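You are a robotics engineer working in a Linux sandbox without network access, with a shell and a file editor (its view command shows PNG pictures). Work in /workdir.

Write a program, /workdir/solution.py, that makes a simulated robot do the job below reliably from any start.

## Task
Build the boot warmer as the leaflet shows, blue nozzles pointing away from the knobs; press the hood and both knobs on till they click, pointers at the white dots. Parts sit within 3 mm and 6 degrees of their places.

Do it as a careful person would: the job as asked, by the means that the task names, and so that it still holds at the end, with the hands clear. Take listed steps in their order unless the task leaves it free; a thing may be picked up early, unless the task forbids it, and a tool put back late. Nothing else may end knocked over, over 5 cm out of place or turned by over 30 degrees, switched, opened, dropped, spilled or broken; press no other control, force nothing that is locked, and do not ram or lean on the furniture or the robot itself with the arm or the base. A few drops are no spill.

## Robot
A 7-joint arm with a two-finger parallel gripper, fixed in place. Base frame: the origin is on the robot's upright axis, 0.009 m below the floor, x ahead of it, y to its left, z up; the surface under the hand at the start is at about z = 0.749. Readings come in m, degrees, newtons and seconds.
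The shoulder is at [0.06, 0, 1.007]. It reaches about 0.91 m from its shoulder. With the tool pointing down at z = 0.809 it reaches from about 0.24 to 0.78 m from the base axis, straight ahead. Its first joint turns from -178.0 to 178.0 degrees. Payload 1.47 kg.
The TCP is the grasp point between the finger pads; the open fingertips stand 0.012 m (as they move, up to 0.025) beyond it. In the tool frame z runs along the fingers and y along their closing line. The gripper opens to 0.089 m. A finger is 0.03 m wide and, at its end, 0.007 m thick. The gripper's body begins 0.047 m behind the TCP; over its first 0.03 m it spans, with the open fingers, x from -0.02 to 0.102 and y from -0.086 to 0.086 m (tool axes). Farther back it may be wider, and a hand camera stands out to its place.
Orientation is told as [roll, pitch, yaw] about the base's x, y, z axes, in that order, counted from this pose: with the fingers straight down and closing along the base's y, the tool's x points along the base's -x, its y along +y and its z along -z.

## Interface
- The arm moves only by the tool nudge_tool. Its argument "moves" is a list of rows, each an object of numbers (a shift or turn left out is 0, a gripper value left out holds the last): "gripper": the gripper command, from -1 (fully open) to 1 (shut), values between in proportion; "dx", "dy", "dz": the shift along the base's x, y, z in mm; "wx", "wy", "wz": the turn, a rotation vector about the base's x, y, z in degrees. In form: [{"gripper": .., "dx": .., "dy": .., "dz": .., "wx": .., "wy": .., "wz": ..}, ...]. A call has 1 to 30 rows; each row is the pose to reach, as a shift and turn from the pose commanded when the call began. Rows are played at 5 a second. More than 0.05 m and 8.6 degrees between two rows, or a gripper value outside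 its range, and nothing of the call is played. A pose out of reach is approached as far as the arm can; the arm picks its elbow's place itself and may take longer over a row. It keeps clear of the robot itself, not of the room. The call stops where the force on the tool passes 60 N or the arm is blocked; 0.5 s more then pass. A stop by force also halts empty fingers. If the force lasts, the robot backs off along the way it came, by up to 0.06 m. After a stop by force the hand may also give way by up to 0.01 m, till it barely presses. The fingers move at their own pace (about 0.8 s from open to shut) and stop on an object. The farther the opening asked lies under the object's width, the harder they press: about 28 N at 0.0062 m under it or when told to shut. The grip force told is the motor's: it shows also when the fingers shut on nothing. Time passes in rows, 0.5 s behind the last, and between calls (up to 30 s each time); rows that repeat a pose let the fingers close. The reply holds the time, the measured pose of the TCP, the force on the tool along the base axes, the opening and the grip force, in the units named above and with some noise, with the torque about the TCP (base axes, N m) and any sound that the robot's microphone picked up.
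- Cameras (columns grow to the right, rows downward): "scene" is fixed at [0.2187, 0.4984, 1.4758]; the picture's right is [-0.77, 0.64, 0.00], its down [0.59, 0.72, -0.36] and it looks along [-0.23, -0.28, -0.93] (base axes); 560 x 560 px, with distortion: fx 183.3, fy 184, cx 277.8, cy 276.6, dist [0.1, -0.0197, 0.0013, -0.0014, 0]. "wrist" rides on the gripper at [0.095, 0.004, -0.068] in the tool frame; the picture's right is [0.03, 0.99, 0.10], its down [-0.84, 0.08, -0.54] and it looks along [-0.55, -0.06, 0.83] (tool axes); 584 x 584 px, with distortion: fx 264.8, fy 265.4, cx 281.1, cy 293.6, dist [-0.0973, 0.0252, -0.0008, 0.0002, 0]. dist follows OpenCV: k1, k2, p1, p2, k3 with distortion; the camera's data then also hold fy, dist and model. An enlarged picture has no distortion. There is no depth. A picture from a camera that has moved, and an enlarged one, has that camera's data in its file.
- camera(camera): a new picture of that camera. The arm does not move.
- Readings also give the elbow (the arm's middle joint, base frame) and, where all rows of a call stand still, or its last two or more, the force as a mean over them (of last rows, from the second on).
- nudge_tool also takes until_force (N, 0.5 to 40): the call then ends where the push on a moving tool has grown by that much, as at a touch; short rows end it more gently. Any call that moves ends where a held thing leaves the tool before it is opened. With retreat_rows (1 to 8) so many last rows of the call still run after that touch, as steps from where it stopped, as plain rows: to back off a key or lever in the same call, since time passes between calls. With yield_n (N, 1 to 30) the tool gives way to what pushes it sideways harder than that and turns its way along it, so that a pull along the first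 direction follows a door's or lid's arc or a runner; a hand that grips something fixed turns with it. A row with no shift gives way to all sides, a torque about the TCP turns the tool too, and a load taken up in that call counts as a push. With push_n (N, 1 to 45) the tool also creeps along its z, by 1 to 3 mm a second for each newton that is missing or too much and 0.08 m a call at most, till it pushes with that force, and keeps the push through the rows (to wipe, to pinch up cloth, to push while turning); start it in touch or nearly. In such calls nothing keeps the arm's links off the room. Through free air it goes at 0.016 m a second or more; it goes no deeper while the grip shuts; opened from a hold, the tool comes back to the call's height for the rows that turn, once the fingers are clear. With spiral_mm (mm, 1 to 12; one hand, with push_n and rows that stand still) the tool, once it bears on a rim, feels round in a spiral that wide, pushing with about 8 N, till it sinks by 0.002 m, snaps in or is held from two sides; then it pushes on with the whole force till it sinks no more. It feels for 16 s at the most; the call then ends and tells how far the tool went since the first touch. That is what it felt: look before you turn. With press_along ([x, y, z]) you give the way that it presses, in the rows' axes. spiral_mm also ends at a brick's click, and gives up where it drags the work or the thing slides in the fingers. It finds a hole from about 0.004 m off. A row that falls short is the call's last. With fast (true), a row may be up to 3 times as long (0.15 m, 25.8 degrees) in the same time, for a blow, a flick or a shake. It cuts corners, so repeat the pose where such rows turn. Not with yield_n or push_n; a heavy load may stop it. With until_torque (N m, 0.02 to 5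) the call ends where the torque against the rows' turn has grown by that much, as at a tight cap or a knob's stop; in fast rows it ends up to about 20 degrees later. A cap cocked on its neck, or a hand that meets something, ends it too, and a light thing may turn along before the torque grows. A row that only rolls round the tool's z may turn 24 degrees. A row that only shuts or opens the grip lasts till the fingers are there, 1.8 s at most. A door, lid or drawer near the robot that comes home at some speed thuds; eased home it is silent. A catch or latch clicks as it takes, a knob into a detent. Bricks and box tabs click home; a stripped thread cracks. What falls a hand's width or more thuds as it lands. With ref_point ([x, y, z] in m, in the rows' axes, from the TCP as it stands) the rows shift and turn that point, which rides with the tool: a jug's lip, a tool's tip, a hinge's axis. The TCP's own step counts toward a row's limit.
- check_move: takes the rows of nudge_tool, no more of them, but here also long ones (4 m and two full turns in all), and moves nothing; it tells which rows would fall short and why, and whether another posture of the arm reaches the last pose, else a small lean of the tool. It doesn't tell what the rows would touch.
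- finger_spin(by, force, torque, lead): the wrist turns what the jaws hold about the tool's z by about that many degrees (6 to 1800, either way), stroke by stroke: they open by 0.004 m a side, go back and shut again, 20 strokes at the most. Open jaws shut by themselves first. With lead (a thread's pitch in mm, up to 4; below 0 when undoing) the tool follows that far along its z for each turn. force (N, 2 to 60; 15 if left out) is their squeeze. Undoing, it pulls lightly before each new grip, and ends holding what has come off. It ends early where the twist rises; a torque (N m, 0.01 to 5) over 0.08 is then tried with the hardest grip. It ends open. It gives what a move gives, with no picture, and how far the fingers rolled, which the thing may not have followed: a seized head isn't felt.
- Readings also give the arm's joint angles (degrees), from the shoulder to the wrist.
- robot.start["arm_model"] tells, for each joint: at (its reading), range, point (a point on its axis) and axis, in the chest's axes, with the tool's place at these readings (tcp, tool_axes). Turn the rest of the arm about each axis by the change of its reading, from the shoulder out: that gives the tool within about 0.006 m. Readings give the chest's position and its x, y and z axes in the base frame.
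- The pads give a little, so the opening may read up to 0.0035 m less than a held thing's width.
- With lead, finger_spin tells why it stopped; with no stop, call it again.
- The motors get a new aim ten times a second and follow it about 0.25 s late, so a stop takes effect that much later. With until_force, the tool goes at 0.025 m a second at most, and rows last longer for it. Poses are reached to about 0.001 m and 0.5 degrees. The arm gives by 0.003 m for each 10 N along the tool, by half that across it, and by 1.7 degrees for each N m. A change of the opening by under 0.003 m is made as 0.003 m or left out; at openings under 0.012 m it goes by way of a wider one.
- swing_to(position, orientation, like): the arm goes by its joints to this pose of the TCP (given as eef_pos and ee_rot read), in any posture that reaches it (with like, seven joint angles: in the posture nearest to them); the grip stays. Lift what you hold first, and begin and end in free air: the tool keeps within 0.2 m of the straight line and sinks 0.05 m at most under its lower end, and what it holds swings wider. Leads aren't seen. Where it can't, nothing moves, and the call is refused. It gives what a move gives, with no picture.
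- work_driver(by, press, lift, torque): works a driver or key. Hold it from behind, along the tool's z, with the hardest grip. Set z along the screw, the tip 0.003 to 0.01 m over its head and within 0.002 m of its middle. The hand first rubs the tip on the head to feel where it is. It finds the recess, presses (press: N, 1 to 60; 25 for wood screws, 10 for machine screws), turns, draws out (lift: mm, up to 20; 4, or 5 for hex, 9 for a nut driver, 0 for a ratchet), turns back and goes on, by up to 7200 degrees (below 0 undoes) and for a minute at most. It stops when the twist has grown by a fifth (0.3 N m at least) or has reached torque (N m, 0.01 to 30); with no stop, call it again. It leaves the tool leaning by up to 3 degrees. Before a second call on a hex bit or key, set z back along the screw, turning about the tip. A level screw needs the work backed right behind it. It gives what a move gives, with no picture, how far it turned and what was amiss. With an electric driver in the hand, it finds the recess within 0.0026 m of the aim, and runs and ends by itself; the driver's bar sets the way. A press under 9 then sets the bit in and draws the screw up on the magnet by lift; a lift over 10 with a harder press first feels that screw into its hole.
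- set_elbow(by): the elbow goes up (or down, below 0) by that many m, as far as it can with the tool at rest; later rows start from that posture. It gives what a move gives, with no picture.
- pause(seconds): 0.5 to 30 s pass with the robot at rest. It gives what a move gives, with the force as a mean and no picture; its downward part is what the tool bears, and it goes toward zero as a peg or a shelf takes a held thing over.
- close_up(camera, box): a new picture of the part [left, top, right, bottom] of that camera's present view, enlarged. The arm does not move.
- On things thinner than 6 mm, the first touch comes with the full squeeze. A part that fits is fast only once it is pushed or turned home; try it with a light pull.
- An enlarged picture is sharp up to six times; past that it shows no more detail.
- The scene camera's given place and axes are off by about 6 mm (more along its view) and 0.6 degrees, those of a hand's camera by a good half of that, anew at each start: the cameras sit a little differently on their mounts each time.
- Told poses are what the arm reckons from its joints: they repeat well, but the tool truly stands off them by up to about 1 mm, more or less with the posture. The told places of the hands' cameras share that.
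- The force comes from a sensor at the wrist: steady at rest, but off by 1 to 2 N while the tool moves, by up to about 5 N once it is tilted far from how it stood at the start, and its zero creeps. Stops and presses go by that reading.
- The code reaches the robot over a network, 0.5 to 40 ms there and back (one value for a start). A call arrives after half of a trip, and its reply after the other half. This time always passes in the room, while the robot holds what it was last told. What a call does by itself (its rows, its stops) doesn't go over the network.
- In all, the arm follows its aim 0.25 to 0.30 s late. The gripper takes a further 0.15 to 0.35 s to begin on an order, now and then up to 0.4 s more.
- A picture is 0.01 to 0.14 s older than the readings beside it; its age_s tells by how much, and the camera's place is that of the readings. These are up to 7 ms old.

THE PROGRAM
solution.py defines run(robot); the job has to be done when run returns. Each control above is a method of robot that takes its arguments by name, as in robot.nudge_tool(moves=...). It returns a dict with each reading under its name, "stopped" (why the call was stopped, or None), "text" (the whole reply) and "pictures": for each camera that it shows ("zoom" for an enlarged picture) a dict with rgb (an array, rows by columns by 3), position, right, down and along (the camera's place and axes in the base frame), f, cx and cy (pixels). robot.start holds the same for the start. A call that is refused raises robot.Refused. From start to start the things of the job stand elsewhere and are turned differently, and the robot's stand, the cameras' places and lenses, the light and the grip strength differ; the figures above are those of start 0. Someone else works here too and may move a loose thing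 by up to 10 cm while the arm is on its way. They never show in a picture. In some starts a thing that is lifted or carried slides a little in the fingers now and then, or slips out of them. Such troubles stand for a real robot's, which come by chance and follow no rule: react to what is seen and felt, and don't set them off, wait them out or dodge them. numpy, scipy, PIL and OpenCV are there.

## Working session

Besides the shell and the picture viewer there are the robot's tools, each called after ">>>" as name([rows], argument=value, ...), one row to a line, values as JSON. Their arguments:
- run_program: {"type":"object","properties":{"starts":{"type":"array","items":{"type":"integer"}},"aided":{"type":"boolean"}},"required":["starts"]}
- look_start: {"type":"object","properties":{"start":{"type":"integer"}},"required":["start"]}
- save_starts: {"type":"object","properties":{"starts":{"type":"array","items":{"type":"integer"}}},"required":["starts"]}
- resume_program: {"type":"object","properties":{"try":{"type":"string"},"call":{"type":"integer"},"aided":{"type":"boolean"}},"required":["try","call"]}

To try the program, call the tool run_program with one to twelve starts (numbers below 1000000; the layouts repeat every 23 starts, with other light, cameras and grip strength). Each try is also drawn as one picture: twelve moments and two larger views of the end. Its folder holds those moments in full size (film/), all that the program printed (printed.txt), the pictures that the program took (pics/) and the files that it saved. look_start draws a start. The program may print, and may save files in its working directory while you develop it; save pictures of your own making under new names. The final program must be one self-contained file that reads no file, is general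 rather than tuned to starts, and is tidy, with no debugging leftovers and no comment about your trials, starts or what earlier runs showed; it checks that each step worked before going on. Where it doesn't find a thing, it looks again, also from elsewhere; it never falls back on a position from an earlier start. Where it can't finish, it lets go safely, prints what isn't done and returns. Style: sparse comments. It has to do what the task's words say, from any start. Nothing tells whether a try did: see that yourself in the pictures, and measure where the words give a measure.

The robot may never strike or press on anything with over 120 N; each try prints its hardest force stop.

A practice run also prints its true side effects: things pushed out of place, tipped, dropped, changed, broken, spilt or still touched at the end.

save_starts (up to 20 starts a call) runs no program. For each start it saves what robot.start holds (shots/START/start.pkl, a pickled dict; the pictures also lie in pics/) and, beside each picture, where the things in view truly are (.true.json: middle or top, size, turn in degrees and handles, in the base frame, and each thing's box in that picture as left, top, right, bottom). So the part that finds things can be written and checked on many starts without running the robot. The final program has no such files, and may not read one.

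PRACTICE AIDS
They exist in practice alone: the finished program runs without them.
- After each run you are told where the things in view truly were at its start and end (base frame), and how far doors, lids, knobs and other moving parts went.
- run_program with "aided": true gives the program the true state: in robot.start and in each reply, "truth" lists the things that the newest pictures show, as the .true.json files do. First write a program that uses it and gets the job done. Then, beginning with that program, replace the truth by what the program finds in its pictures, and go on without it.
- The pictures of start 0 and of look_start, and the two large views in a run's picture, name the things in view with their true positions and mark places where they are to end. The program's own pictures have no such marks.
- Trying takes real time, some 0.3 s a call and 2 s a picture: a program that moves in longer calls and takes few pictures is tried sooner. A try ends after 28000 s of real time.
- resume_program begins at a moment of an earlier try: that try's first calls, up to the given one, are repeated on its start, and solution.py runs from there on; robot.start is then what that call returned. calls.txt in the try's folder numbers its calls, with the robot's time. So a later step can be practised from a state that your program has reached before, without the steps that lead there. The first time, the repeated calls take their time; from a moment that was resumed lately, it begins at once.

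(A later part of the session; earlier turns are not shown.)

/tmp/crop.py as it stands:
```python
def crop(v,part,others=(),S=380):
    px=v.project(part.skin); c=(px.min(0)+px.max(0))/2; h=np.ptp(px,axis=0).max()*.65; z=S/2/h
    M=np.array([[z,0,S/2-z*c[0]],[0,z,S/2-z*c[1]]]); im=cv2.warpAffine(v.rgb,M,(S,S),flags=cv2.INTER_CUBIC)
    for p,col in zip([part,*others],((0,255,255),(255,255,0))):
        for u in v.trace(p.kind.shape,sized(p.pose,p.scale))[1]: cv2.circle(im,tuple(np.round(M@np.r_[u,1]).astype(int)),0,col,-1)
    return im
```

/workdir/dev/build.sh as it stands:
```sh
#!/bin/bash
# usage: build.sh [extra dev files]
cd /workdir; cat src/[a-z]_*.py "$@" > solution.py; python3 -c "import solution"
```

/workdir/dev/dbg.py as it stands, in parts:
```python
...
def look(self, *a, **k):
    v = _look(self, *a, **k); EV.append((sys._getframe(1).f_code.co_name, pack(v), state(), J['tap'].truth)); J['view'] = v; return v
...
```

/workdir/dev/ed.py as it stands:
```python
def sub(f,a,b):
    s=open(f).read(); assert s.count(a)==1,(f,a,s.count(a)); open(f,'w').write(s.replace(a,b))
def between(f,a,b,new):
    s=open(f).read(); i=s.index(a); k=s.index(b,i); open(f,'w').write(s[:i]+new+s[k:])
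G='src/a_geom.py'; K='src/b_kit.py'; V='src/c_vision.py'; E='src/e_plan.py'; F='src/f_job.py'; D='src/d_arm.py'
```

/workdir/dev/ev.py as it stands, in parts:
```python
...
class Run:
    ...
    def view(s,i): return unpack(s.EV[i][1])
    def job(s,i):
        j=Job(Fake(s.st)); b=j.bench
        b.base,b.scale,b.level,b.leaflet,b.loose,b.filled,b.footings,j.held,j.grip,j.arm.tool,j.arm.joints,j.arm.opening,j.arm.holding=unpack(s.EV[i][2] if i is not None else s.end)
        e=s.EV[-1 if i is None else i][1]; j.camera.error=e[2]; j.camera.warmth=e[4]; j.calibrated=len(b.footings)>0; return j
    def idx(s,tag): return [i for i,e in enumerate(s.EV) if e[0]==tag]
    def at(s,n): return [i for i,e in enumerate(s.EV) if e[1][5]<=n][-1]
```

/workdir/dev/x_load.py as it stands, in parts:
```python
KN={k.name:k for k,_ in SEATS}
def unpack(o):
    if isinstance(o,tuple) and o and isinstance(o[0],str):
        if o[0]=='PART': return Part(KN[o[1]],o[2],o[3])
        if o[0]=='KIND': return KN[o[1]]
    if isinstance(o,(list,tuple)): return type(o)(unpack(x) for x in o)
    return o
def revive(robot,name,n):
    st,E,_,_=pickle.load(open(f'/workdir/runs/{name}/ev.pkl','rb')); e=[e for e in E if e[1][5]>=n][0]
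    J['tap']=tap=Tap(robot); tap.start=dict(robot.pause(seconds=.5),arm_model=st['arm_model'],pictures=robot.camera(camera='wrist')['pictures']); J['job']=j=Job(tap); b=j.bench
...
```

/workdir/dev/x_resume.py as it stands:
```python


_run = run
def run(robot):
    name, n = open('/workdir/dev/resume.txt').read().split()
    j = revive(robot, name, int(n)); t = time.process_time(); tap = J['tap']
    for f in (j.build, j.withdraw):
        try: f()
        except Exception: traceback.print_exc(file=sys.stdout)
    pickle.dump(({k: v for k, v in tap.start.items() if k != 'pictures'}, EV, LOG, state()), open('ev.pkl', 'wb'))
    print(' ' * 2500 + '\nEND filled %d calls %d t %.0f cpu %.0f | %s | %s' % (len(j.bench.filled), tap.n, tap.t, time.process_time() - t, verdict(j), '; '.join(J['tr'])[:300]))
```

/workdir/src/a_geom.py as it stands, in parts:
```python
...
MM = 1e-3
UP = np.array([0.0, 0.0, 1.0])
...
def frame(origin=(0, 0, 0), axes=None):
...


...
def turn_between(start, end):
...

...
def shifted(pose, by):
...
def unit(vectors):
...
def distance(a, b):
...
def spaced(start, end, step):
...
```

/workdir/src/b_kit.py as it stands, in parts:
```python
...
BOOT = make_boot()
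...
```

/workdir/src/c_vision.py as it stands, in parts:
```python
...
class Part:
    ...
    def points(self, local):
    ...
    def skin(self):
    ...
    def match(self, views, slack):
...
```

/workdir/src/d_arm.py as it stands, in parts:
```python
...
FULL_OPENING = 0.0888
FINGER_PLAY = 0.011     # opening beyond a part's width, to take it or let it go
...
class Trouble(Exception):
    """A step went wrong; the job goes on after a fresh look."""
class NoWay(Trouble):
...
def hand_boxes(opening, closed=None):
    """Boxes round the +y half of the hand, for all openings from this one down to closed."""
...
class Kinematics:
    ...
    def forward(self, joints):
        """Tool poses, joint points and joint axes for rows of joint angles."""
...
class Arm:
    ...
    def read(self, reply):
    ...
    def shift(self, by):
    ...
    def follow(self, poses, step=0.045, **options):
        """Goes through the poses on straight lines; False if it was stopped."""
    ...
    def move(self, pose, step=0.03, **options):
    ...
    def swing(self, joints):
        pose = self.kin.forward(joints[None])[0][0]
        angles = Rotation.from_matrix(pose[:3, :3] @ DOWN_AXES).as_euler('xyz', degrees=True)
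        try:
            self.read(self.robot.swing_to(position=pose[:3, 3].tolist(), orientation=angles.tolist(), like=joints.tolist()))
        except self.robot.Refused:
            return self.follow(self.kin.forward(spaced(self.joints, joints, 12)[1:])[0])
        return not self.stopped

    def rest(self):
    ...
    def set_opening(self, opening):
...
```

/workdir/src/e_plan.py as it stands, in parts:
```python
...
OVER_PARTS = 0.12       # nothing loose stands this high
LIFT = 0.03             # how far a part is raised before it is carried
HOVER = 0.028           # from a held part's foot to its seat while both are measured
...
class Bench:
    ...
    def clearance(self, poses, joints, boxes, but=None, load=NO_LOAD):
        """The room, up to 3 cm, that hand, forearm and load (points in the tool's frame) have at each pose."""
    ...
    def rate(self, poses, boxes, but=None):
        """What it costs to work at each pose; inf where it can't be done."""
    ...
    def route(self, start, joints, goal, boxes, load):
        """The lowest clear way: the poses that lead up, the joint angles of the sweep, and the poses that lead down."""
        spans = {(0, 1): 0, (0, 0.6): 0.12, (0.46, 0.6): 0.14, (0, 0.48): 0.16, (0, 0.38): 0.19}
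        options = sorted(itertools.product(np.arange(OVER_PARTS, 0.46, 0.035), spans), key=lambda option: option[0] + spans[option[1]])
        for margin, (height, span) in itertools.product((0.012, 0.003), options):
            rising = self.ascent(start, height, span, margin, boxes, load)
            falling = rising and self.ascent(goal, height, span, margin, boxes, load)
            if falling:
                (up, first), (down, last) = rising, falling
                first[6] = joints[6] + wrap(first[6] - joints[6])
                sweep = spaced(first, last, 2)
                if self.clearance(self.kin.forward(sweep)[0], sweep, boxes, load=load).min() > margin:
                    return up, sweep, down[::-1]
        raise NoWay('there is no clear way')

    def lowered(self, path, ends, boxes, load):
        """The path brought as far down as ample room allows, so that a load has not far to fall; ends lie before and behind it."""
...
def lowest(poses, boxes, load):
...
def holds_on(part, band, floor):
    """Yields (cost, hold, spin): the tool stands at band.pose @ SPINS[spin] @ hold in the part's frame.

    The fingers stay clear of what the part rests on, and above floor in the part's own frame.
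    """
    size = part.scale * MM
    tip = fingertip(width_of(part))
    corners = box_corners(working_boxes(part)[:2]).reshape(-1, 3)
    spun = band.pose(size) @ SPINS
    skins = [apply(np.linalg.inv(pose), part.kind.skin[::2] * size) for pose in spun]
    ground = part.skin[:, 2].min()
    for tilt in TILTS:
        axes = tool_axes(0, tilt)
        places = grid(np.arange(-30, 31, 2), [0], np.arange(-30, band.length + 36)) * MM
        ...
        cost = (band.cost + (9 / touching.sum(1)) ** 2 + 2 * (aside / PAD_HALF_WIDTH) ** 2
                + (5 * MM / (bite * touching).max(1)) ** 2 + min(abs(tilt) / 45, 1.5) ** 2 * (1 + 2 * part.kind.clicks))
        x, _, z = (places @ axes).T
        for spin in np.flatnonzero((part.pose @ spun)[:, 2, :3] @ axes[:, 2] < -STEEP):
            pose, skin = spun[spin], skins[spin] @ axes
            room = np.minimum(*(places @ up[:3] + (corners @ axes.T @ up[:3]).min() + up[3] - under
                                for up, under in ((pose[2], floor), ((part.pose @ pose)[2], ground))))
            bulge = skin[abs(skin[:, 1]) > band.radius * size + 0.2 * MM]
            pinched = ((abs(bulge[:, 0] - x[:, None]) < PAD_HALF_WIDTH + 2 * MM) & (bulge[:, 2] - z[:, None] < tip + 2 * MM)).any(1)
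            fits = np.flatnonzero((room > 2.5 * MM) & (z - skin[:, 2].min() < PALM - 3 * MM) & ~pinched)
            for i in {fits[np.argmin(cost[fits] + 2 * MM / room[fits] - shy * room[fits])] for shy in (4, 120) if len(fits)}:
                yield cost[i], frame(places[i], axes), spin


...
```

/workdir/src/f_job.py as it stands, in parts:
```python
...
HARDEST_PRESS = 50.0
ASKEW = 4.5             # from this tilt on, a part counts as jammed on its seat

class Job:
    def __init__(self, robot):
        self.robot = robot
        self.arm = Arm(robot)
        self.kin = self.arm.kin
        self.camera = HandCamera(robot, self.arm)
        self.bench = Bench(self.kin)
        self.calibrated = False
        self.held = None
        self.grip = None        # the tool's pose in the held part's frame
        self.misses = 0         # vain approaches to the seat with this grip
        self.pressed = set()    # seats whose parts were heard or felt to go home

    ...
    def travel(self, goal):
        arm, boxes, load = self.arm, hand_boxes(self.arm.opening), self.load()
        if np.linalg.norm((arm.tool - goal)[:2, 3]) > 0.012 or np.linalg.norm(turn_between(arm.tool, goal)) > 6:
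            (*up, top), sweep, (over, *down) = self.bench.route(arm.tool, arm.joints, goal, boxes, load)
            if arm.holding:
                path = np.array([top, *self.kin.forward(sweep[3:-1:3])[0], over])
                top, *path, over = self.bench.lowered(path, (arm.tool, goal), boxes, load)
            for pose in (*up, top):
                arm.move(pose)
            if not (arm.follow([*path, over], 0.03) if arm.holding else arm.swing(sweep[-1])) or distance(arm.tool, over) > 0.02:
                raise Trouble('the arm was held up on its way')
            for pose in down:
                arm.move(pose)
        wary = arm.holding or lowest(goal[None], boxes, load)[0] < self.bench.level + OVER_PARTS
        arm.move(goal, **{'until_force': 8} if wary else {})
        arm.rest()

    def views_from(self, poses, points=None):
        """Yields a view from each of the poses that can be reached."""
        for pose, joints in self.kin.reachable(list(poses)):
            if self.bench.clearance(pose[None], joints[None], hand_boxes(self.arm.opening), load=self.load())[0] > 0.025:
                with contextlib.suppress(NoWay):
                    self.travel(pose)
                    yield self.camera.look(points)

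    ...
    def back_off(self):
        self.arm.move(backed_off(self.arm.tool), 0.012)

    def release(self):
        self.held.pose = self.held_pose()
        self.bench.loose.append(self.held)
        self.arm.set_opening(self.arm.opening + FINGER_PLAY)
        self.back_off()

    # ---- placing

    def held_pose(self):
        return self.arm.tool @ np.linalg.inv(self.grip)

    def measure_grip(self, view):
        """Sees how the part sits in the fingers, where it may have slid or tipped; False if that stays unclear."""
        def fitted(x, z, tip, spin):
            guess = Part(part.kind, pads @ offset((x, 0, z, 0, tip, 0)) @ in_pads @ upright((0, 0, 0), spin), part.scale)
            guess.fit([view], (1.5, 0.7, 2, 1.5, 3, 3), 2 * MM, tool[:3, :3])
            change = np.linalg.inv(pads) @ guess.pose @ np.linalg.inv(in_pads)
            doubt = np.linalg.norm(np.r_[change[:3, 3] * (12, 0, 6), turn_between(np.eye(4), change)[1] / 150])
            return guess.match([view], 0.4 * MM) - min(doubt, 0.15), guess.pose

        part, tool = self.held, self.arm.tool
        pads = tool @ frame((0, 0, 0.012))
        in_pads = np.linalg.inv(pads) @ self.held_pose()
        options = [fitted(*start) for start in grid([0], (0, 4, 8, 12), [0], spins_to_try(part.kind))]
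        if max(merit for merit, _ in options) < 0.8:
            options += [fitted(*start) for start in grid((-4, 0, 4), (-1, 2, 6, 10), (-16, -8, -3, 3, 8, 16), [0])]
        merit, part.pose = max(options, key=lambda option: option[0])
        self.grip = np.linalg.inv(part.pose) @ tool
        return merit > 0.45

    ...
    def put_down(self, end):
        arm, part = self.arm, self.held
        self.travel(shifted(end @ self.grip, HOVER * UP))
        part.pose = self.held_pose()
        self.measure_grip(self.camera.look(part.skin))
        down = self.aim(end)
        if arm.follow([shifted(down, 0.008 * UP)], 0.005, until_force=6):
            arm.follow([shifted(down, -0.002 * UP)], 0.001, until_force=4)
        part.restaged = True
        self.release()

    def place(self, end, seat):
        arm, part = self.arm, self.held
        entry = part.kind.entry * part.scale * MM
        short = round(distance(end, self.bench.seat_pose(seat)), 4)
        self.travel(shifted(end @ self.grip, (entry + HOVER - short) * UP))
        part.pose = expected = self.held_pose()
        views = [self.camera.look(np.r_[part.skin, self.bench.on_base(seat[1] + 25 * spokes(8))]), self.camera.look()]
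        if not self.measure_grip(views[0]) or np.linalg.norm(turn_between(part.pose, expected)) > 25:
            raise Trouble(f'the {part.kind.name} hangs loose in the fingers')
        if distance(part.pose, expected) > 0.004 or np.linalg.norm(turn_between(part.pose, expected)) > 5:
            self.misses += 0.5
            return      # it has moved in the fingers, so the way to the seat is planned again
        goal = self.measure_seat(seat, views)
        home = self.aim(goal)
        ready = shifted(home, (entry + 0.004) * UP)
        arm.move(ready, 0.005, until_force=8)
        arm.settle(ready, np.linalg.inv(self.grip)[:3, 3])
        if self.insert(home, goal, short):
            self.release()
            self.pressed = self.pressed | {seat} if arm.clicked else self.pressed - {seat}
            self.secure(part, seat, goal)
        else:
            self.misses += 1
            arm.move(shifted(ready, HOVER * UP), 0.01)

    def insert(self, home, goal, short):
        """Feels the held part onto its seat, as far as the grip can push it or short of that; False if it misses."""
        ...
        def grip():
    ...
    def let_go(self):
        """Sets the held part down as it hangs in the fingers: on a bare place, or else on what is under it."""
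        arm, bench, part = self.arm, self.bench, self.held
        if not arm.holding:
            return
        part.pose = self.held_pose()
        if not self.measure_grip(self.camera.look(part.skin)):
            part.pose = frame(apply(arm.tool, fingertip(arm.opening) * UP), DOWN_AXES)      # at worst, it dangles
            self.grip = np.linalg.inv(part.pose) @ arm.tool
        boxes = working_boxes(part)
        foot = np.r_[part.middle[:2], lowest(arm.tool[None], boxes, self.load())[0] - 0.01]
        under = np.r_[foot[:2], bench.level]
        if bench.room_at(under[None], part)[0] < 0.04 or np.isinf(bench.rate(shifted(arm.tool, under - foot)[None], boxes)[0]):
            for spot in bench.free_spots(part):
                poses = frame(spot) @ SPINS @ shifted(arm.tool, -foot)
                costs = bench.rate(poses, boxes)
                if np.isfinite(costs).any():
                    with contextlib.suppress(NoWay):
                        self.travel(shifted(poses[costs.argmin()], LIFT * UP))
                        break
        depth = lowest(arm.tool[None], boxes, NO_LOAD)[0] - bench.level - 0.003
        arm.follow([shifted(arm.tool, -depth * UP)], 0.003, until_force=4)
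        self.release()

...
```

```bash
cd /workdir && cat > /tmp/a.py <<'E'
exec(open('/workdir/dev/ev.py').read()); exec(open('/tmp/crop.py').read())
r=Run('022_start82')
for n,name,o,rep in r.LOG:
    if 568<n<583: print(n,name[:5],o,np.array(rep['eef_pos'])*1e3,rep['ee_rot'],rep['force'],rep['opening'],(rep['stopped'] or '')[:20],rep.get('heard'))
i=r.at(577); j=r.job(i); v=r.view(i); j.measure_grip(v); p=j.held
print(p.pose, j.bench.level, j.grip, [x for x in r.EV[i][3] if x['name']=='boot nozzle'])
cv2.imwrite('v/a.png',crop(v,p)[...,::-1])
E
python3 /tmp/a.py
```

```text
569 nudge {} [451.8 -14.7 779.8] [5.4, -35.3, -47.9] [-0.3, -0.5, -0.1] 0.0374  None
570 nudge {} [451.4 -14.9 809.8] [5.4, -35.3, -47.9] [-0.2, -0.5, -0.5] 0.0374  None
571 nudge {} [451.5 -14.7 809.8] [5.4, -35.3, -47.9] [-0.1, -0.4, -0.4] 0.0374  None
572 nudge {} [532.5 -57.4 809.6] [41.1, -4.7, -173.7] [-0.2, -0.8, -0.2] 0.0374  None
573 nudge {} [527.4   2.8 802.7] [15.3, 56.6, 70.3] [0.1, -1.3, -0.5] 0.0374  None
574 nudge {} [522.1  13.5 801.8] [-0.6, 59.6, 48.8] [0.0, -1.0, -0.7] 0.0374  None
575 nudge {'until_force': 8} [521.3  14.3 800.1] [0.3, 59.9, 49.1] [0.2, -1.0, -0.6] 0.0374  None
576 nudge {} [521.4  14.4 800.5] [0.3, 59.9, 49.1] [0.1, -1.0, -0.6] 0.0374  None
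578 nudge {'until_force': 6} [522.   13.  782.1] [-0.5, 61.1, 49.1] [-0.1, -1.0, -0.6] 0.0374  None
579 nudge {'until_force': 4} [521.8  12.9 771.3] [-0.3, 61.8, 49.2] [0.0, -0.7, -0.4] 0.0374  None
580 nudge {} [521.8  12.9 771.3] [-0.3, 61.8, 49.2] [-0.1, -0.7, -0.2] 0.0485  None
581 nudge {} [556.   53.7 800.1] [-0.3, 61.8, 49.3] [0.0, -0.4, 0.4] 0.0485  None
582 nudge {} [555.9  53.4 922. ] [-0.3, 61.7, 49.3] [-0.3, -1.3, -0.5] 0.0485  None
[[ 0.66 -0.75 -0.01  0.51]
 [ 0.75  0.66 -0.02  0.  ]
 [ 0.02  0.01  1.    0.78]
 [ 0.    0.    0.    1.  ]] 0.7431631204305209 [[-0.48  0.   -0.87  0.02]
 [ 0.01  1.    0.   -0.  ]
 [ 0.87 -0.   -0.48  0.02]
 [ 0.    0.    0.    1.  ]] [{'name': 'boot nozzle', 'centre': [0.238, 0.727, 0.779], 'size': [0.037, 0.06, 0.073], 'yaw': 51.0, 'tilt': 0, 'foot_top_z': [0.743, 0.815]}, {'name': 'boot nozzle', 'centre': [0.501, 0.008, 0.816], 'size': [0.037, 0.06, 0.073], 'yaw': 49.0, 'tilt': 2, 'foot_top_z': [0.779, 0.853]}]
```

```bash
cd /workdir && cat > /tmp/e.py <<'E'
exec(open('dev/ed.py').read())
between(F,'''            if arm.holding:
                path = np.array([top''','''            for pose in down:''','''            path = np.array([top, *self.kin.forward(sweep[3:-1:3])[0], over])
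            if arm.holding:
                path = self.bench.lowered(path, (arm.tool, goal), boxes, load)
            for pose in (*up, path[0]):
                arm.move(pose)
            self.cross(path[1:], sweep[-1])
''')
sub(F,'''    def views_from(self''','''    def cross(self, path, joints):
        """Takes the hand along the path; where there is room, an empty hand swings into the posture with these joint angles."""
        def may_swing(margin):
            return not arm.holding and self.bench.swing_room(arm.joints, joints, hand_boxes(arm.opening)) > margin

        arm = self.arm
        if may_swing(AMPLE):
            arm.swing(joints)
        elif arm.follow(path, 0.03) or "robot's body" in str(arm.stopped):
            if abs(arm.joints - joints).max() > 8 and may_swing(0.008):
                arm.swing(joints)
        if arm.stopped or distance(arm.tool, path[-1]) > 0.02:
            raise Trouble('the arm was held up on its way')

    def views_from(self''')
sub(D,'''            return self.follow(self.kin.forward(spaced(self.joints, joints, 12)[1:])[0])
        return not self.stopped
''','''            self.follow(self.kin.forward(spaced(self.joints, joints, 12)[1:])[0])
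''')
sub(E,'''LIFT = 0.03 ''','''AMPLE = 0.025           # room enough for a quick move
LIFT = 0.03 ''')
sub(E,'''        for margin, (height, span) in itertools.product((0.012, 0.003), options):''','''        margins = (0.012, 0.003) if len(load) else (AMPLE, 0.012, 0.003)
        for margin, (height, span) in itertools.product(margins, options):''')
sub(E,'''                if self.clearance(self.kin.forward(sweep)[0], sweep, boxes, load=load).min() > margin:
                    return up, sweep, down[::-1]
        raise NoWay('there is no clear way')
''','''                poses = self.kin.forward(sweep)[0]
                high = lowest(poses, boxes, load).min() > self.level + OVER_PARTS - 0.015
                if high and self.clearance(poses, sweep, boxes, load=load).min() > margin:
                    return up, sweep, down[::-1]
        raise NoWay('there is no clear way')

    def swing_room(self, first, last, boxes):
        """The room that a swing by the joints has; none where it dips or bulges so far that the robot picks another way."""
        sweep = spaced(first, last, 2)
        poses = self.kin.forward(sweep)[0]
        track = poses[:, :3, 3] - poses[0, :3, 3]
        dip = min(track[-1, 2], 0) - track[:, 2].min()
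        bulge = np.linalg.norm(np.cross(track, unit(track[-1])), axis=1).max()
        return self.clearance(poses, sweep, boxes).min() if dip < 0.035 and bulge < 0.16 else 0
''')
sub(E,'''    The fingers stay clear of what the part rests on, and above floor in the part's own frame.
''','''    The fingers stay clear of what the part rests on, and above floor in the part's own frame.
    They can be drawn off again even if the part has sunk by that much.
''')
sub(E,'''            pinched = (''','''            bulge = np.r_[bulge, bulge + np.clip(floor, -10 * MM, 0) * pose[2, :3] @ axes]
            pinched = (''')
E
python3 /tmp/e.py; cat dev/t_plan.py | head -40
```

```text
exec(open('/workdir/dev/off.py').read())
for n in map(int,sys.argv[1:]):
    st=pickle.load(open(f'/workdir/shots/{n}/start.pkl','rb')); T=json.load(open(f'/workdir/shots/{n}/pics/000_scene.true.json'))['things']
    kin=Kinematics(st); B=Bench(kin); s=B.scale=T[0]['size'][0]/.3; B.base=tpose(T[0],s)
    B.loose=[Part(KN[x['name']],tpose(x,s),s) for x in T[1:]]; o=[]; t0=time.time()
    if n<12:
        T2,_,V,_=load(n+46); W=V[:3]
        for v in W: truecal(v,T2,s)
        P=B.places(.012,.4,1.05,70); P[:,2]=T2[0]['foot_top_z'][0]
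        B.leaflet=spot_leaflet(W,P); o.append('L' if B.leaflet is not None else 'NOLEAF')
    for step in STEPS:
        for seat in step:
            k=seat[0]; c=[p for p in B.loose if p.kind is k]; goal=B.seat_pose(seat)
            if c:
                p=max(c,key=lambda p:kin.polar(p.middle)[0]); r=plan_move(B,p,[goal],k.sunk*s*MM)
                while r is None:
                    B.footings=[x['centre'] for x in T]
                    q=plan_move(B,p,stopovers(B,p,goal))
                    if q is None: break
                    o.append('[stage %.1f]'%q[0]); p.pose=q[2]; r=plan_move(B,p,[goal],k.sunk*s*MM)
                    if len(o)>22: break
                B.loose.remove(p)
                if r is None: o.append('%s NONE(r%.2f)'%(k.name[:5],kin.polar(p.middle)[0]))
                else:
                    g=r[1]; o.append('%s %.1f/%d'%(k.name.split()[k in (PIPE,FILTER,HOOD)][:2],r[0],round(np.degrees(np.arctan2(-g[2,0],-g[2,2]))))+('M' if abs(g[2,1])>.05 else ''))
            B.filled.append(seat)
    print(n,'s%.2f'%s,' '.join(o),'%.0fs'%(time.time()-t0),flush=True)
```

```bash
cd /workdir && echo '022_start82 562' > dev/resume.txt; dev/build.sh dev/dbg.py dev/x_load.py dev/x_resume.py
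```

```text
(no output)
```

>>> resume_program(try="022_start82", call=561, aided=true)

```text
start 82: the program ran to its end; ended at 1330 s after 336 calls; force stops 0; side effects: none; picture: runs/024_start82/film.png
truly, at the start (base frame, m): blower base middle [0.435, 0.326, 0.779], turned 111.0 degrees; air pipe middle [0.578, 0.386, 0.789], turned 163.0 degrees; air pipe middle [0.111, 0.607, 0.789], turned -64.0 degrees; air pipe middle [0.551, 0.13, 0.789], turned 89.0 degrees; air pipe middle [0.624, 0.2, 0.789], turned -138.0 degrees; air pipe middle [0.151, 0.513, 0.789], turned -74.0 degrees; air pipe middle [0.644, -0.049, 0.789], turned 52.0 degrees; glove nozzle middle [0.274, 0.566, 0.783], turned 176.0 degrees; boot nozzle middle [0.238, 0.727, 0.779], turned 51.0 degrees; glove nozzle middle [0.732, 0.129, 0.783], turned -161.0 degrees; boot nozzle middle [0.5, -0.01, 0.779], turned 2.0 degrees; air filter middle [0.33, 0.239, 0.761], turned 88.0 degrees; scent cartridge middle [0.177, 0.466, 0.762], turned -120.0 degrees; filter hood middle [0.231, 0.295, 0.764], turned 151.0 degrees; timer knob middle [0.407, 0.036, 0.752], turned -68.0 degrees; heat knob middle [0.375, 0.116, 0.752], turned -54.0 degrees
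truly, at the end (base frame, m): blower base middle [0.407, 0.387, 0.779], turned 109.0 degrees; air pipe middle [0.334, 0.471, 0.844], turned 33.0 degrees; air pipe middle [0.357, 0.406, 0.844], turned 105.0 degrees; air pipe middle [0.402, 0.277, 0.918], turned -27.0 degrees; air pipe middle [0.38, 0.342, 0.844], turned 47.0 degrees; air pipe middle [0.334, 0.472, 0.918], turned 50.0 degrees; air pipe middle [0.402, 0.277, 0.844], turned 161.0 degrees; glove nozzle middle [0.38, 0.341, 0.912], turned 106.0 degrees; boot nozzle middle [0.238, 0.727, 0.779], turned 51.0 degrees; glove nozzle middle [0.356, 0.406, 0.912], turned -67.0 degrees; boot nozzle middle [0.602, 0.116, 0.761], turned -164.0 degrees; air filter middle [0.48, 0.304, 0.816], turned -52.0 degrees; scent cartridge middle [0.455, 0.375, 0.817], turned -11.0 degrees; filter hood middle [0.48, 0.303, 0.819], turned -86.0 degrees; timer knob middle [0.431, 0.445, 0.808], turned 110.0 degrees; heat knob middle [0.41, 0.506, 0.808], turned 108.0 degrees
                                                                                                                                                                                                                                                                                                                                                                                                                                                                                                                                                                                                                                                                                                                                                                                                                                                                                                                                                                                                                                                                                                                                                                                                                                                                                                                                                                                                                      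                                                                                                                                                                                                                                                                                                                                                                                                                                                                                                                                                                                                                                                                                                                                                                                                                                                                                                                                                                                                                        
END filled 13 calls 334 t 1330 cpu 132 | worst [263.75 202.57  91.  ] boot nozzle [ 247.12 -182.57   91.  ] boot nozzle [ 263.75 -202.57  -58.  ] |
```

```bash
cd /workdir; cp runs/022_start82/pics/000_wrist.* runs/024_start82/pics/; grep -v '^ *$' runs/024_start82/printed.txt | grep 'next_part\|put_down\|Look\|Trace' | sed -E 's/ +/ /g' | cut -c1-110 | head -40
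```

```text
 next_part #50 == boot nozzle r0.38 b-1 tilt 90 t852 [3s]
 put_down #68 at [599.5 105.16 762.01] tilt 92 [2s]
 next_part #68 == boot nozzle r0.55 b11 tilt 90 t883 [3s]
 put_down #82 at [600.23 104.57 762.1 ] tilt 92 [2s]
 next_part #82 == boot nozzle r0.55 b11 tilt 90 t907 [3s]
 put_down #98 at [600.18 105.18 762.04] tilt 92 [2s]
 next_part #98 == boot nozzle r0.55 b11 tilt 90 t934 [3s]
 put_down #114 at [600.27 104.99 761.95] tilt 92 [2s]
 next_part #114 == boot nozzle r0.55 b11 tilt 90 t962 [3s]
 put_down #128 at [599.68 105.37 761.59] tilt 92 [2s]
 next_part #128 == boot nozzle r0.55 b11 tilt 90 t986 [3s]
 put_down #142 at [600.5 104.96 761.75] tilt 92 [2s]
 next_part #142 == boot nozzle r0.55 b11 tilt 90 t1009 [3s]
 put_down #156 at [600.75 104.91 761.59] tilt 92 [2s]
 next_part #156 == boot nozzle r0.55 b11 tilt 90 t1033 [2s]
 put_down #170 at [600.15 105.35 761.31] tilt 92 [2s]
 next_part #170 == boot nozzle r0.55 b11 tilt 90 t1055 [3s]
 put_down #184 at [600.57 104.95 761.5 ] tilt 92 [2s]
 next_part #184 == boot nozzle r0.55 b11 tilt 90 t1078 [3s]
 put_down #198 at [599.66 104.97 762.27] tilt 92 [2s]
 next_part #198 == boot nozzle r0.55 b11 tilt 90 t1102 [3s]
 put_down #212 at [599.87 105.4 762.28] tilt 92 [2s]
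 next_part #212 == boot nozzle r0.55 b11 tilt 90 t1127 [3s]
 put_down #226 at [599.76 104.77 762.12] tilt 92 [2s]
 next_part #226 == boot nozzle r0.55 b11 tilt 90 t1152 [3s]
 put_down #242 at [600.18 105.59 762.27] tilt 92 [2s]
 next_part #242 == boot nozzle r0.55 b11 tilt 90 t1180 [3s]
 put_down #258 at [600.25 105. 761.91] tilt 92 [1s]
 next_part #258 == boot nozzle r0.55 b11 tilt 90 t1206 [3s]
 put_down #274 at [599.32 105.6 761.94] tilt 92 [2s]
 next_part #274 == boot nozzle r0.55 b11 tilt 90 t1234 [3s]
 put_down #288 at [600.35 105.19 762.15] tilt 92 [1s]
 next_part #288 == boot nozzle r0.55 b11 tilt 90 t1256 [2s]
 put_down #302 at [600.15 104.89 762.01] tilt 92 [1s]
 next_part #302 == boot nozzle r0.55 b11 tilt 90 t1279 [2s]
 put_down #316 at [599.94 105.42 762. ] tilt 92 [1s]
 next_part #316 == boot nozzle r0.55 b11 tilt 90 t1302 [2s]
 put_down #330 at [599.83 105.34 762.02] tilt 92 [2s]
```

```bash
cd /workdir && cat > /tmp/e.py <<'E'
exec(open('dev/ed.py').read())
sub(E,'''    They can be drawn off again even if the part has sunk by that much.
''','')
sub(E,'''            bulge = np.r_[bulge, bulge + np.clip(floor, -10 * MM, 0) * pose[2, :3] @ axes]
''','')
between(F,'    def release(self):','    # ---- placing','''    def release(self, fall=0.0):
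        """Opens the fingers and draws them off the part, which sinks by fall."""
        arm = self.arm
        self.held.pose = shifted(self.held_pose(), -fall * UP)
        self.bench.loose.append(self.held)
        arm.set_opening(arm.opening + FINGER_PLAY)
        if self.held.kind is BOOT and fall > 0.002:     # a finger may lie under its mouth
            arm.shift((fall + 0.003) * (arm.tool[:3, 2] / arm.tool[2, 2] - UP))
        self.back_off()

''')
sub(F,'''        part.restaged = True
        self.release()''','''        part.restaged, part.pose = True, self.held_pose()
        self.release(min(part.skin[:, 2].min() - self.bench.level, 0.01))''')
sub(F,'''        if self.insert(home, goal, short):
            self.release()''','''        if self.insert(home, goal, short):
            self.release(short)''')
E
python3 /tmp/e.py; dev/build.sh dev/dbg.py dev/x_load.py dev/x_resume.py
```

```text
(no output)
```

>>> resume_program(try="022_start82", call=561, aided=true)

```text
start 82: the program ran to its end; ended at 1112 s after 234 calls; force stops 0; side effects: none; picture: runs/025_start82/film.png
truly, at the start (base frame, m): blower base middle [0.435, 0.326, 0.779], turned 111.0 degrees; air pipe middle [0.578, 0.386, 0.789], turned 163.0 degrees; air pipe middle [0.111, 0.607, 0.789], turned -64.0 degrees; air pipe middle [0.551, 0.13, 0.789], turned 89.0 degrees; air pipe middle [0.624, 0.2, 0.789], turned -138.0 degrees; air pipe middle [0.151, 0.513, 0.789], turned -74.0 degrees; air pipe middle [0.644, -0.049, 0.789], turned 52.0 degrees; glove nozzle middle [0.274, 0.566, 0.783], turned 176.0 degrees; boot nozzle middle [0.238, 0.727, 0.779], turned 51.0 degrees; glove nozzle middle [0.732, 0.129, 0.783], turned -161.0 degrees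; boot nozzle middle [0.5, -0.01, 0.779], turned 2.0 degrees; air filter middle [0.33, 0.239, 0.761], turned 88.0 degrees; scent cartridge middle [0.177, 0.466, 0.762], turned -120.0 degrees; filter hood middle [0.231, 0.295, 0.764], turned 151.0 degrees; timer knob middle [0.407, 0.036, 0.752], turned -68.0 degrees; heat knob middle [0.375, 0.116, 0.752], turned -54.0 degrees
truly, at the end (base frame, m): blower base middle [0.407, 0.387, 0.779], turned 109.0 degrees; air pipe middle [0.335, 0.471, 0.844], turned 33.0 degrees; air pipe middle [0.357, 0.406, 0.844], turned 105.0 degrees; air pipe middle [0.401, 0.276, 0.918], turned -27.0 degrees; air pipe middle [0.38, 0.342, 0.844], turned 47.0 degrees; air pipe middle [0.335, 0.471, 0.918], turned 50.0 degrees; air pipe middle [0.402, 0.277, 0.844], turned 161.0 degrees; glove nozzle middle [0.38, 0.341, 0.912], turned 106.0 degrees; boot nozzle middle [0.325, 0.466, 0.982], turned 110.0 degrees; glove nozzle middle [0.356, 0.406, 0.912], turned -67.0 degrees; boot nozzle middle [0.391, 0.273, 0.982], turned 108.0 degrees; scent cartridge middle [0.455, 0.375, 0.817], turned -11.0 degrees; filter hood middle [0.48, 0.303, 0.819], turned -86.0 degrees; timer knob middle [0.431, 0.445, 0.808], turned 110.0 degrees; heat knob middle [0.41, 0.506, 0.808], turned 108.0 degrees
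                                                                                                                                                                                                                                                                                                                                                                                                                                                                                                                                                                                                                                                                                                                                                                                                                                                                                                                                                                                                                                                                                                                                                                                                                                                                                                                                                                                                                                                                                                                                                                                                                                                                                                                                                                                                                                                                                                                                                                                                                                                                                                                                                                                                                                                                                                                                                                                                                                                                                                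 
END filled 15 calls 232 t 1112 cpu 60 | worst [1.8  0.93 1.  ]  | boot nozzle is not where it was
```

```bash
cd /workdir && cp runs/022_start82/pics/000_wrist.* runs/025_start82/pics/; grep -v '^ *$' runs/025_start82/printed.txt | grep 'next_part\|put_down\|Look\|Trace\|insert\|seated\|confirm.*True\|turn_on' | sed -E 's/ +/ /g' | cut -c1-110 | head -40; cat > /tmp/a.py <<'E'
exec(open('/workdir/dev/ev.py').read()); exec(open('/tmp/crop.py').read())
r=Run('025_start82'); i=r.idx('put_down')[0]; n0=r.EV[i][1][5]
for n,name,o,rep in r.LOG:
    if n0<n<n0+9: print(n,name[:5],o,np.array(rep['eef_pos'])*1e3,rep['ee_rot'],rep['force'],rep['opening'],(rep['stopped'] or '')[:20],rep.get('heard'))
for e in r.EV[i:i+4]: print(e[0],e[1][5],[(x['centre'],x['yaw'],x['tilt']) for x in e[3] if x['name']=='boot nozzle'])
r=Run('022_start83'); ims=[]
for n in (255,262,270,273):
    i=r.at(n); j=r.job(i); v=r.view(i); j.measure_grip(v); ims.append(crop(v,j.held)); print(r.EV[i][0],j.held.middle*1e3,j.held.tilt,[(x['centre'],x['tilt']) for x in r.EV[i][3] if np.linalg.norm(x['centre']-j.held.middle)<.04])
cv2.imwrite('v/a.png',np.hstack(ims)[...,::-1])
E
python3 /tmp/a.py
```

```text
 confirm #50 boot nozzle True at [442.33 -4.74 761.03] tilt 96 m0.89 [1s]
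 next_part #50 == boot nozzle r0.38 b-1 tilt -60 t854 [2s]
 put_down #71 at [509.85 0.19 779.51] tilt 0 [3s]
 next_part #71 == boot nozzle r0.74 b76 tilt -20 t897 [1s]
 insert #117 True foot [-0.21 -0.77 0.77] click False q[ 45. 28. 10. 77. 10. 89. -132.] [0s]
 measure_seated #120 boot nozzle [0.5 1.02 1.38] tilt 0.8 m0.92 [0s]
 next_part #120 == boot nozzle r0.45 b-0 tilt -0 t959 [1s]
Looking again: the boot nozzle is not where it was.
 next_part #160 == boot nozzle r0.46 b2 tilt -0 t1009 [1s]
 insert #188 True foot [ 0.62 -1.48 2.22] click False q[ 20. -4. 18. 119. 2. 68. 18.] [0s]
 measure_seated #191 boot nozzle [ 0.6 0.35 -1.25] tilt 0.3 m0.87 [0s]
67 nudge {'until_force': 6} [524.5  15.1 784.1] [3.9, 56.7, 49.4] [0.1, -1.0, -0.4] 0.0374  None
68 nudge {'until_force': 4} [523.8  15.3 773.3] [2.6, 56.9, 48.4] [0.2, -0.9, -0.4] 0.0374  None
69 nudge {} [523.8  15.4 773.3] [2.6, 56.9, 48.4] [0.2, -0.9, -0.2] 0.0485  None
70 nudge {} [534.5  26.1 773.6] [2.6, 56.9, 48.4] [0.0, -1.3, -0.2] 0.0485  None
71 nudge {} [570.2  61.5 806.4] [2.6, 56.8, 48.3] [0.2, -0.9, -0.4] 0.0485  None
72 nudge {} [570.1  61.7 868. ] [2.6, 56.8, 48.4] [-0.4, -0.8, -0.5] 0.0485  None
73 nudge {} [549.7  59.2 959.2] [2.6, 56.9, 48.4] [-0.1, -0.9, -0.1] 0.0485  None
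74 nudge {} [523.6 348.6 907.6] [25.8, -5.8, 161.6] [0.0, -0.8, 0.1] 0.0485  None
put_down 66 [([0.238, 0.727, 0.779], 51.0, 0), ([0.501, 0.008, 0.817], 50.0, 0)]
inspect 80 [([0.238, 0.727, 0.779], 51.0, 0), ([0.513, 0.03, 0.779], 26.0, 0)]
place 89 [([0.323, 0.468, 1.028], 109.0, 1), ([0.513, 0.03, 0.779], 26.0, 0)]
place 90 [([0.323, 0.468, 1.028], 109.0, 1), ([0.513, 0.03, 0.779], 26.0, 0)]
place [ 387.38 -557.06  893.35] 4.207078243471088 [([0.399, -0.553, 0.868], 21)]
place [ 387.72 -557.91  891.  ] 1.784965232991669 [([0.375, -0.559, 0.869], 17)]
place [ 386.44 -558.81  895.22] 1.6312271371228837 [([0.398, -0.555, 0.875], 18)]
let_go [ 385.   -560.22  886.62] 1.1620966012848355 [([0.398, -0.555, 0.87], 19)]
```

View /workdir/v/a.png

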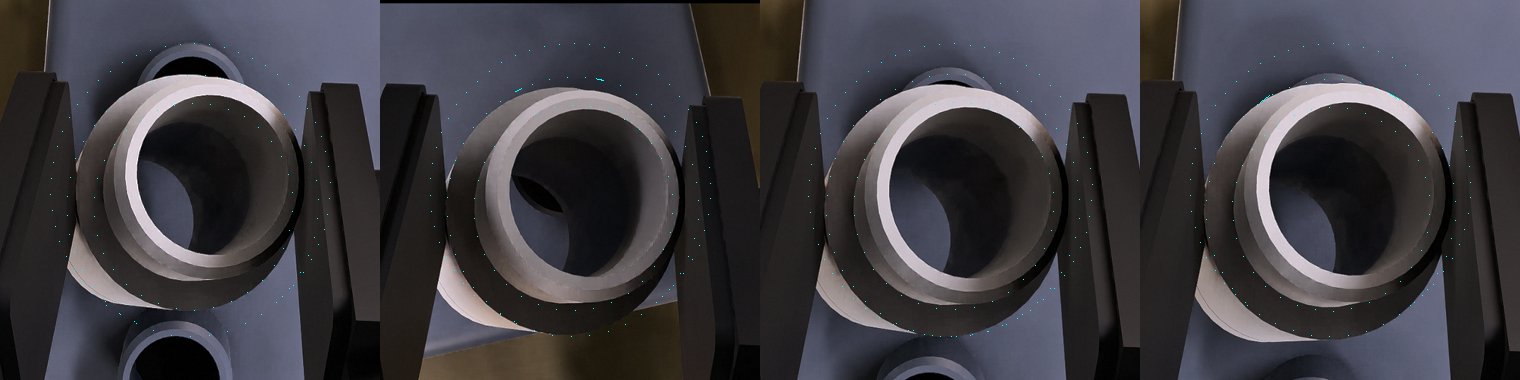

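```bash
cd /workdir && cat > dev/t_grip2.py <<'E'
exec(open('/workdir/dev/ev.py').read())
R={}
for d in sorted(sum((glob.glob(f'runs/{a}_start*') for a in sys.argv[1:]),[])):
    try: r=Run(d.split('/')[1])
    except Exception: continue
    for i,e in enumerate(r.EV):
        if e[0]=='place' and e[1][1].get('dist') is None:
            j=r.job(i); v=r.view(i); p=j.held; j.measure_grip(v); m=p.match([v],.4*MM)
            c=p.points((0,11.4,36.7)) if p.kind is BOOT else p.middle
            T=sorted((x for x in e[3] if x['name']==p.kind.name),key=lambda x:np.linalg.norm(x['centre']-c))
            if not T: continue
            err=np.linalg.norm(T[0]['centre']-c)*1e3; bad=err>4.5 or abs(T[0]['tilt']-p.tilt)>4
            R.setdefault(p.kind.name,[]).append((m,bad))
            if bad: print(d,e[1][5],p.kind.name,'m%.2f err %.1f tilt %.0f/%.0f'%(m,err,p.tilt,T[0]['tilt']))
for k,a in R.items(): print(k,len(a),np.sort([m for m,b in a if not b])[:6])
E
python3 dev/t_grip2.py 015 016 > /tmp/o1 & python3 dev/t_grip2.py 017 019 022 > /tmp/o2; wait; cat /tmp/o1 /tmp/o2
```

```text
runs/016_start65 835 glove nozzle m0.62 err 5.4 tilt 0/6
runs/016_start65 921 glove nozzle m0.61 err 7.6 tilt 0/0
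air filter 10 [0.84 0.84 0.84 0.85 0.86 0.86]
filter hood 10 [0.75 0.87 0.87 0.87 0.88 0.89]
scent cartridge 10 [0.82 0.82 0.83 0.86 0.88 0.88]
timer knob 9 [0.85 0.88 0.89 0.9  0.9  0.9 ]
heat knob 10 [0.87 0.87 0.88 0.89 0.9  0.91]
air pipe 54 [0.7  0.7  0.73 0.8  0.8  0.8 ]
glove nozzle 20 [0.61 0.66 0.68 0.69 0.7  0.72]
boot nozzle 14 [0.7  0.81 0.82 0.83 0.85 0.88]
runs/017_start68 499 boot nozzle m0.73 err 7.3 tilt 1/3
runs/017_start70 385 glove nozzle m0.58 err 20.5 tilt 0/13
runs/019_start74 351 air pipe m0.51 err 20.7 tilt 3/2
runs/019_start74 355 air pipe m0.55 err 15.5 tilt 3/3
runs/019_start78 471 glove nozzle m0.49 err 27.6 tilt 16/64
runs/019_start78 477 glove nozzle m0.67 err 20.5 tilt 12/49
runs/019_start78 483 glove nozzle m0.56 err 21.6 tilt 0/37
runs/022_start83 249 air pipe m0.57 err 32.4 tilt 7/28
runs/022_start83 255 air pipe m0.59 err 28.2 tilt 4/21
runs/022_start83 262 air pipe m0.56 err 25.4 tilt 2/17
runs/022_start83 270 air pipe m0.57 err 23.6 tilt 2/18
air filter 22 [0.69 0.78 0.79 0.81 0.81 0.83]
filter hood 21 [0.81 0.81 0.83 0.84 0.85 0.85]
scent cartridge 21 [0.81 0.82 0.83 0.84 0.84 0.86]
timer knob 21 [0.78 0.85 0.86 0.87 0.88 0.88]
heat knob 21 [0.85 0.86 0.86 0.87 0.88 0.89]
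air pipe 131 [0.7  0.77 0.78 0.79 0.79 0.8 ]
glove nozzle 47 [0.61 0.66 0.7  0.7  0.71 0.73]
boot nozzle 40 [0.82 0.82 0.83 0.83 0.84 0.85]
```

```bash
cd /workdir && cat > /tmp/e.py <<'E'
exec(open('dev/ed.py').read())
sub(F,'where it may have slid or tipped; False if that stays unclear."""','where it may have slid or tipped; returns how sure that is."""')
sub(F,'''        merit, part.pose = max(options, key=lambda option: option[0])
        self.grip = np.linalg.inv(part.pose) @ tool
        return merit > 0.45''','''        _, part.pose = max(options, key=lambda option: option[0])
        self.grip = np.linalg.inv(part.pose) @ tool
        return part.match([view], 0.4 * MM)''')
sub(F,'''        if not self.measure_grip(views[0]) or np.linalg.norm(turn_between(part.pose, expected)) > 25:
''','''        sure = self.measure_grip(views[0]) > SURE - 0.15 * (seat in self.doubted)
        if not sure or np.linalg.norm(turn_between(part.pose, expected)) > 25:
            self.doubted.add(seat)
''')
sub(F,'''        if not self.measure_grip(self.camera.look(part.skin)):''','''        if self.measure_grip(self.camera.look(part.skin)) < SURE:''')
sub(F,'''ASKEW = 4.5 ''','''SURE = 0.6              # from this match on, a part's place in the fingers is trusted
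ASKEW = 4.5 ''')
sub(F,'''        self.pressed = set() ''','''        self.doubted = set()    # seats whose part once showed poorly in the fingers
        self.pressed = set() ''')
sub(F,'''        arm.set_opening(arm.opening + FINGER_PLAY)
        if self.held.kind is BOOT and fall > 0.002:     # a finger may lie under its mouth
            arm.shift((fall + 0.003) * (arm.tool[:3, 2] / arm.tool[2, 2] - UP))
        self.back_off()''','''        hooked = self.held.kind is BOOT and fall > 0.002 and abs(self.grip[1, 1]) > 0.4     # a finger lies under its mouth
        roomy = hooked and np.isfinite(self.bench.rate(arm.tool[None], hand_boxes(FULL_OPENING, arm.opening), self.held)[0])
        arm.set_opening(FULL_OPENING if roomy else arm.opening + FINGER_PLAY)
        if hooked:
            arm.shift((fall + 0.003) * (arm.tool[:3, 2] / arm.tool[2, 2] - UP))
        self.back_off()''')
E
python3 /tmp/e.py; dev/build.sh dev/dbg.py
```

```text
(no output)
```

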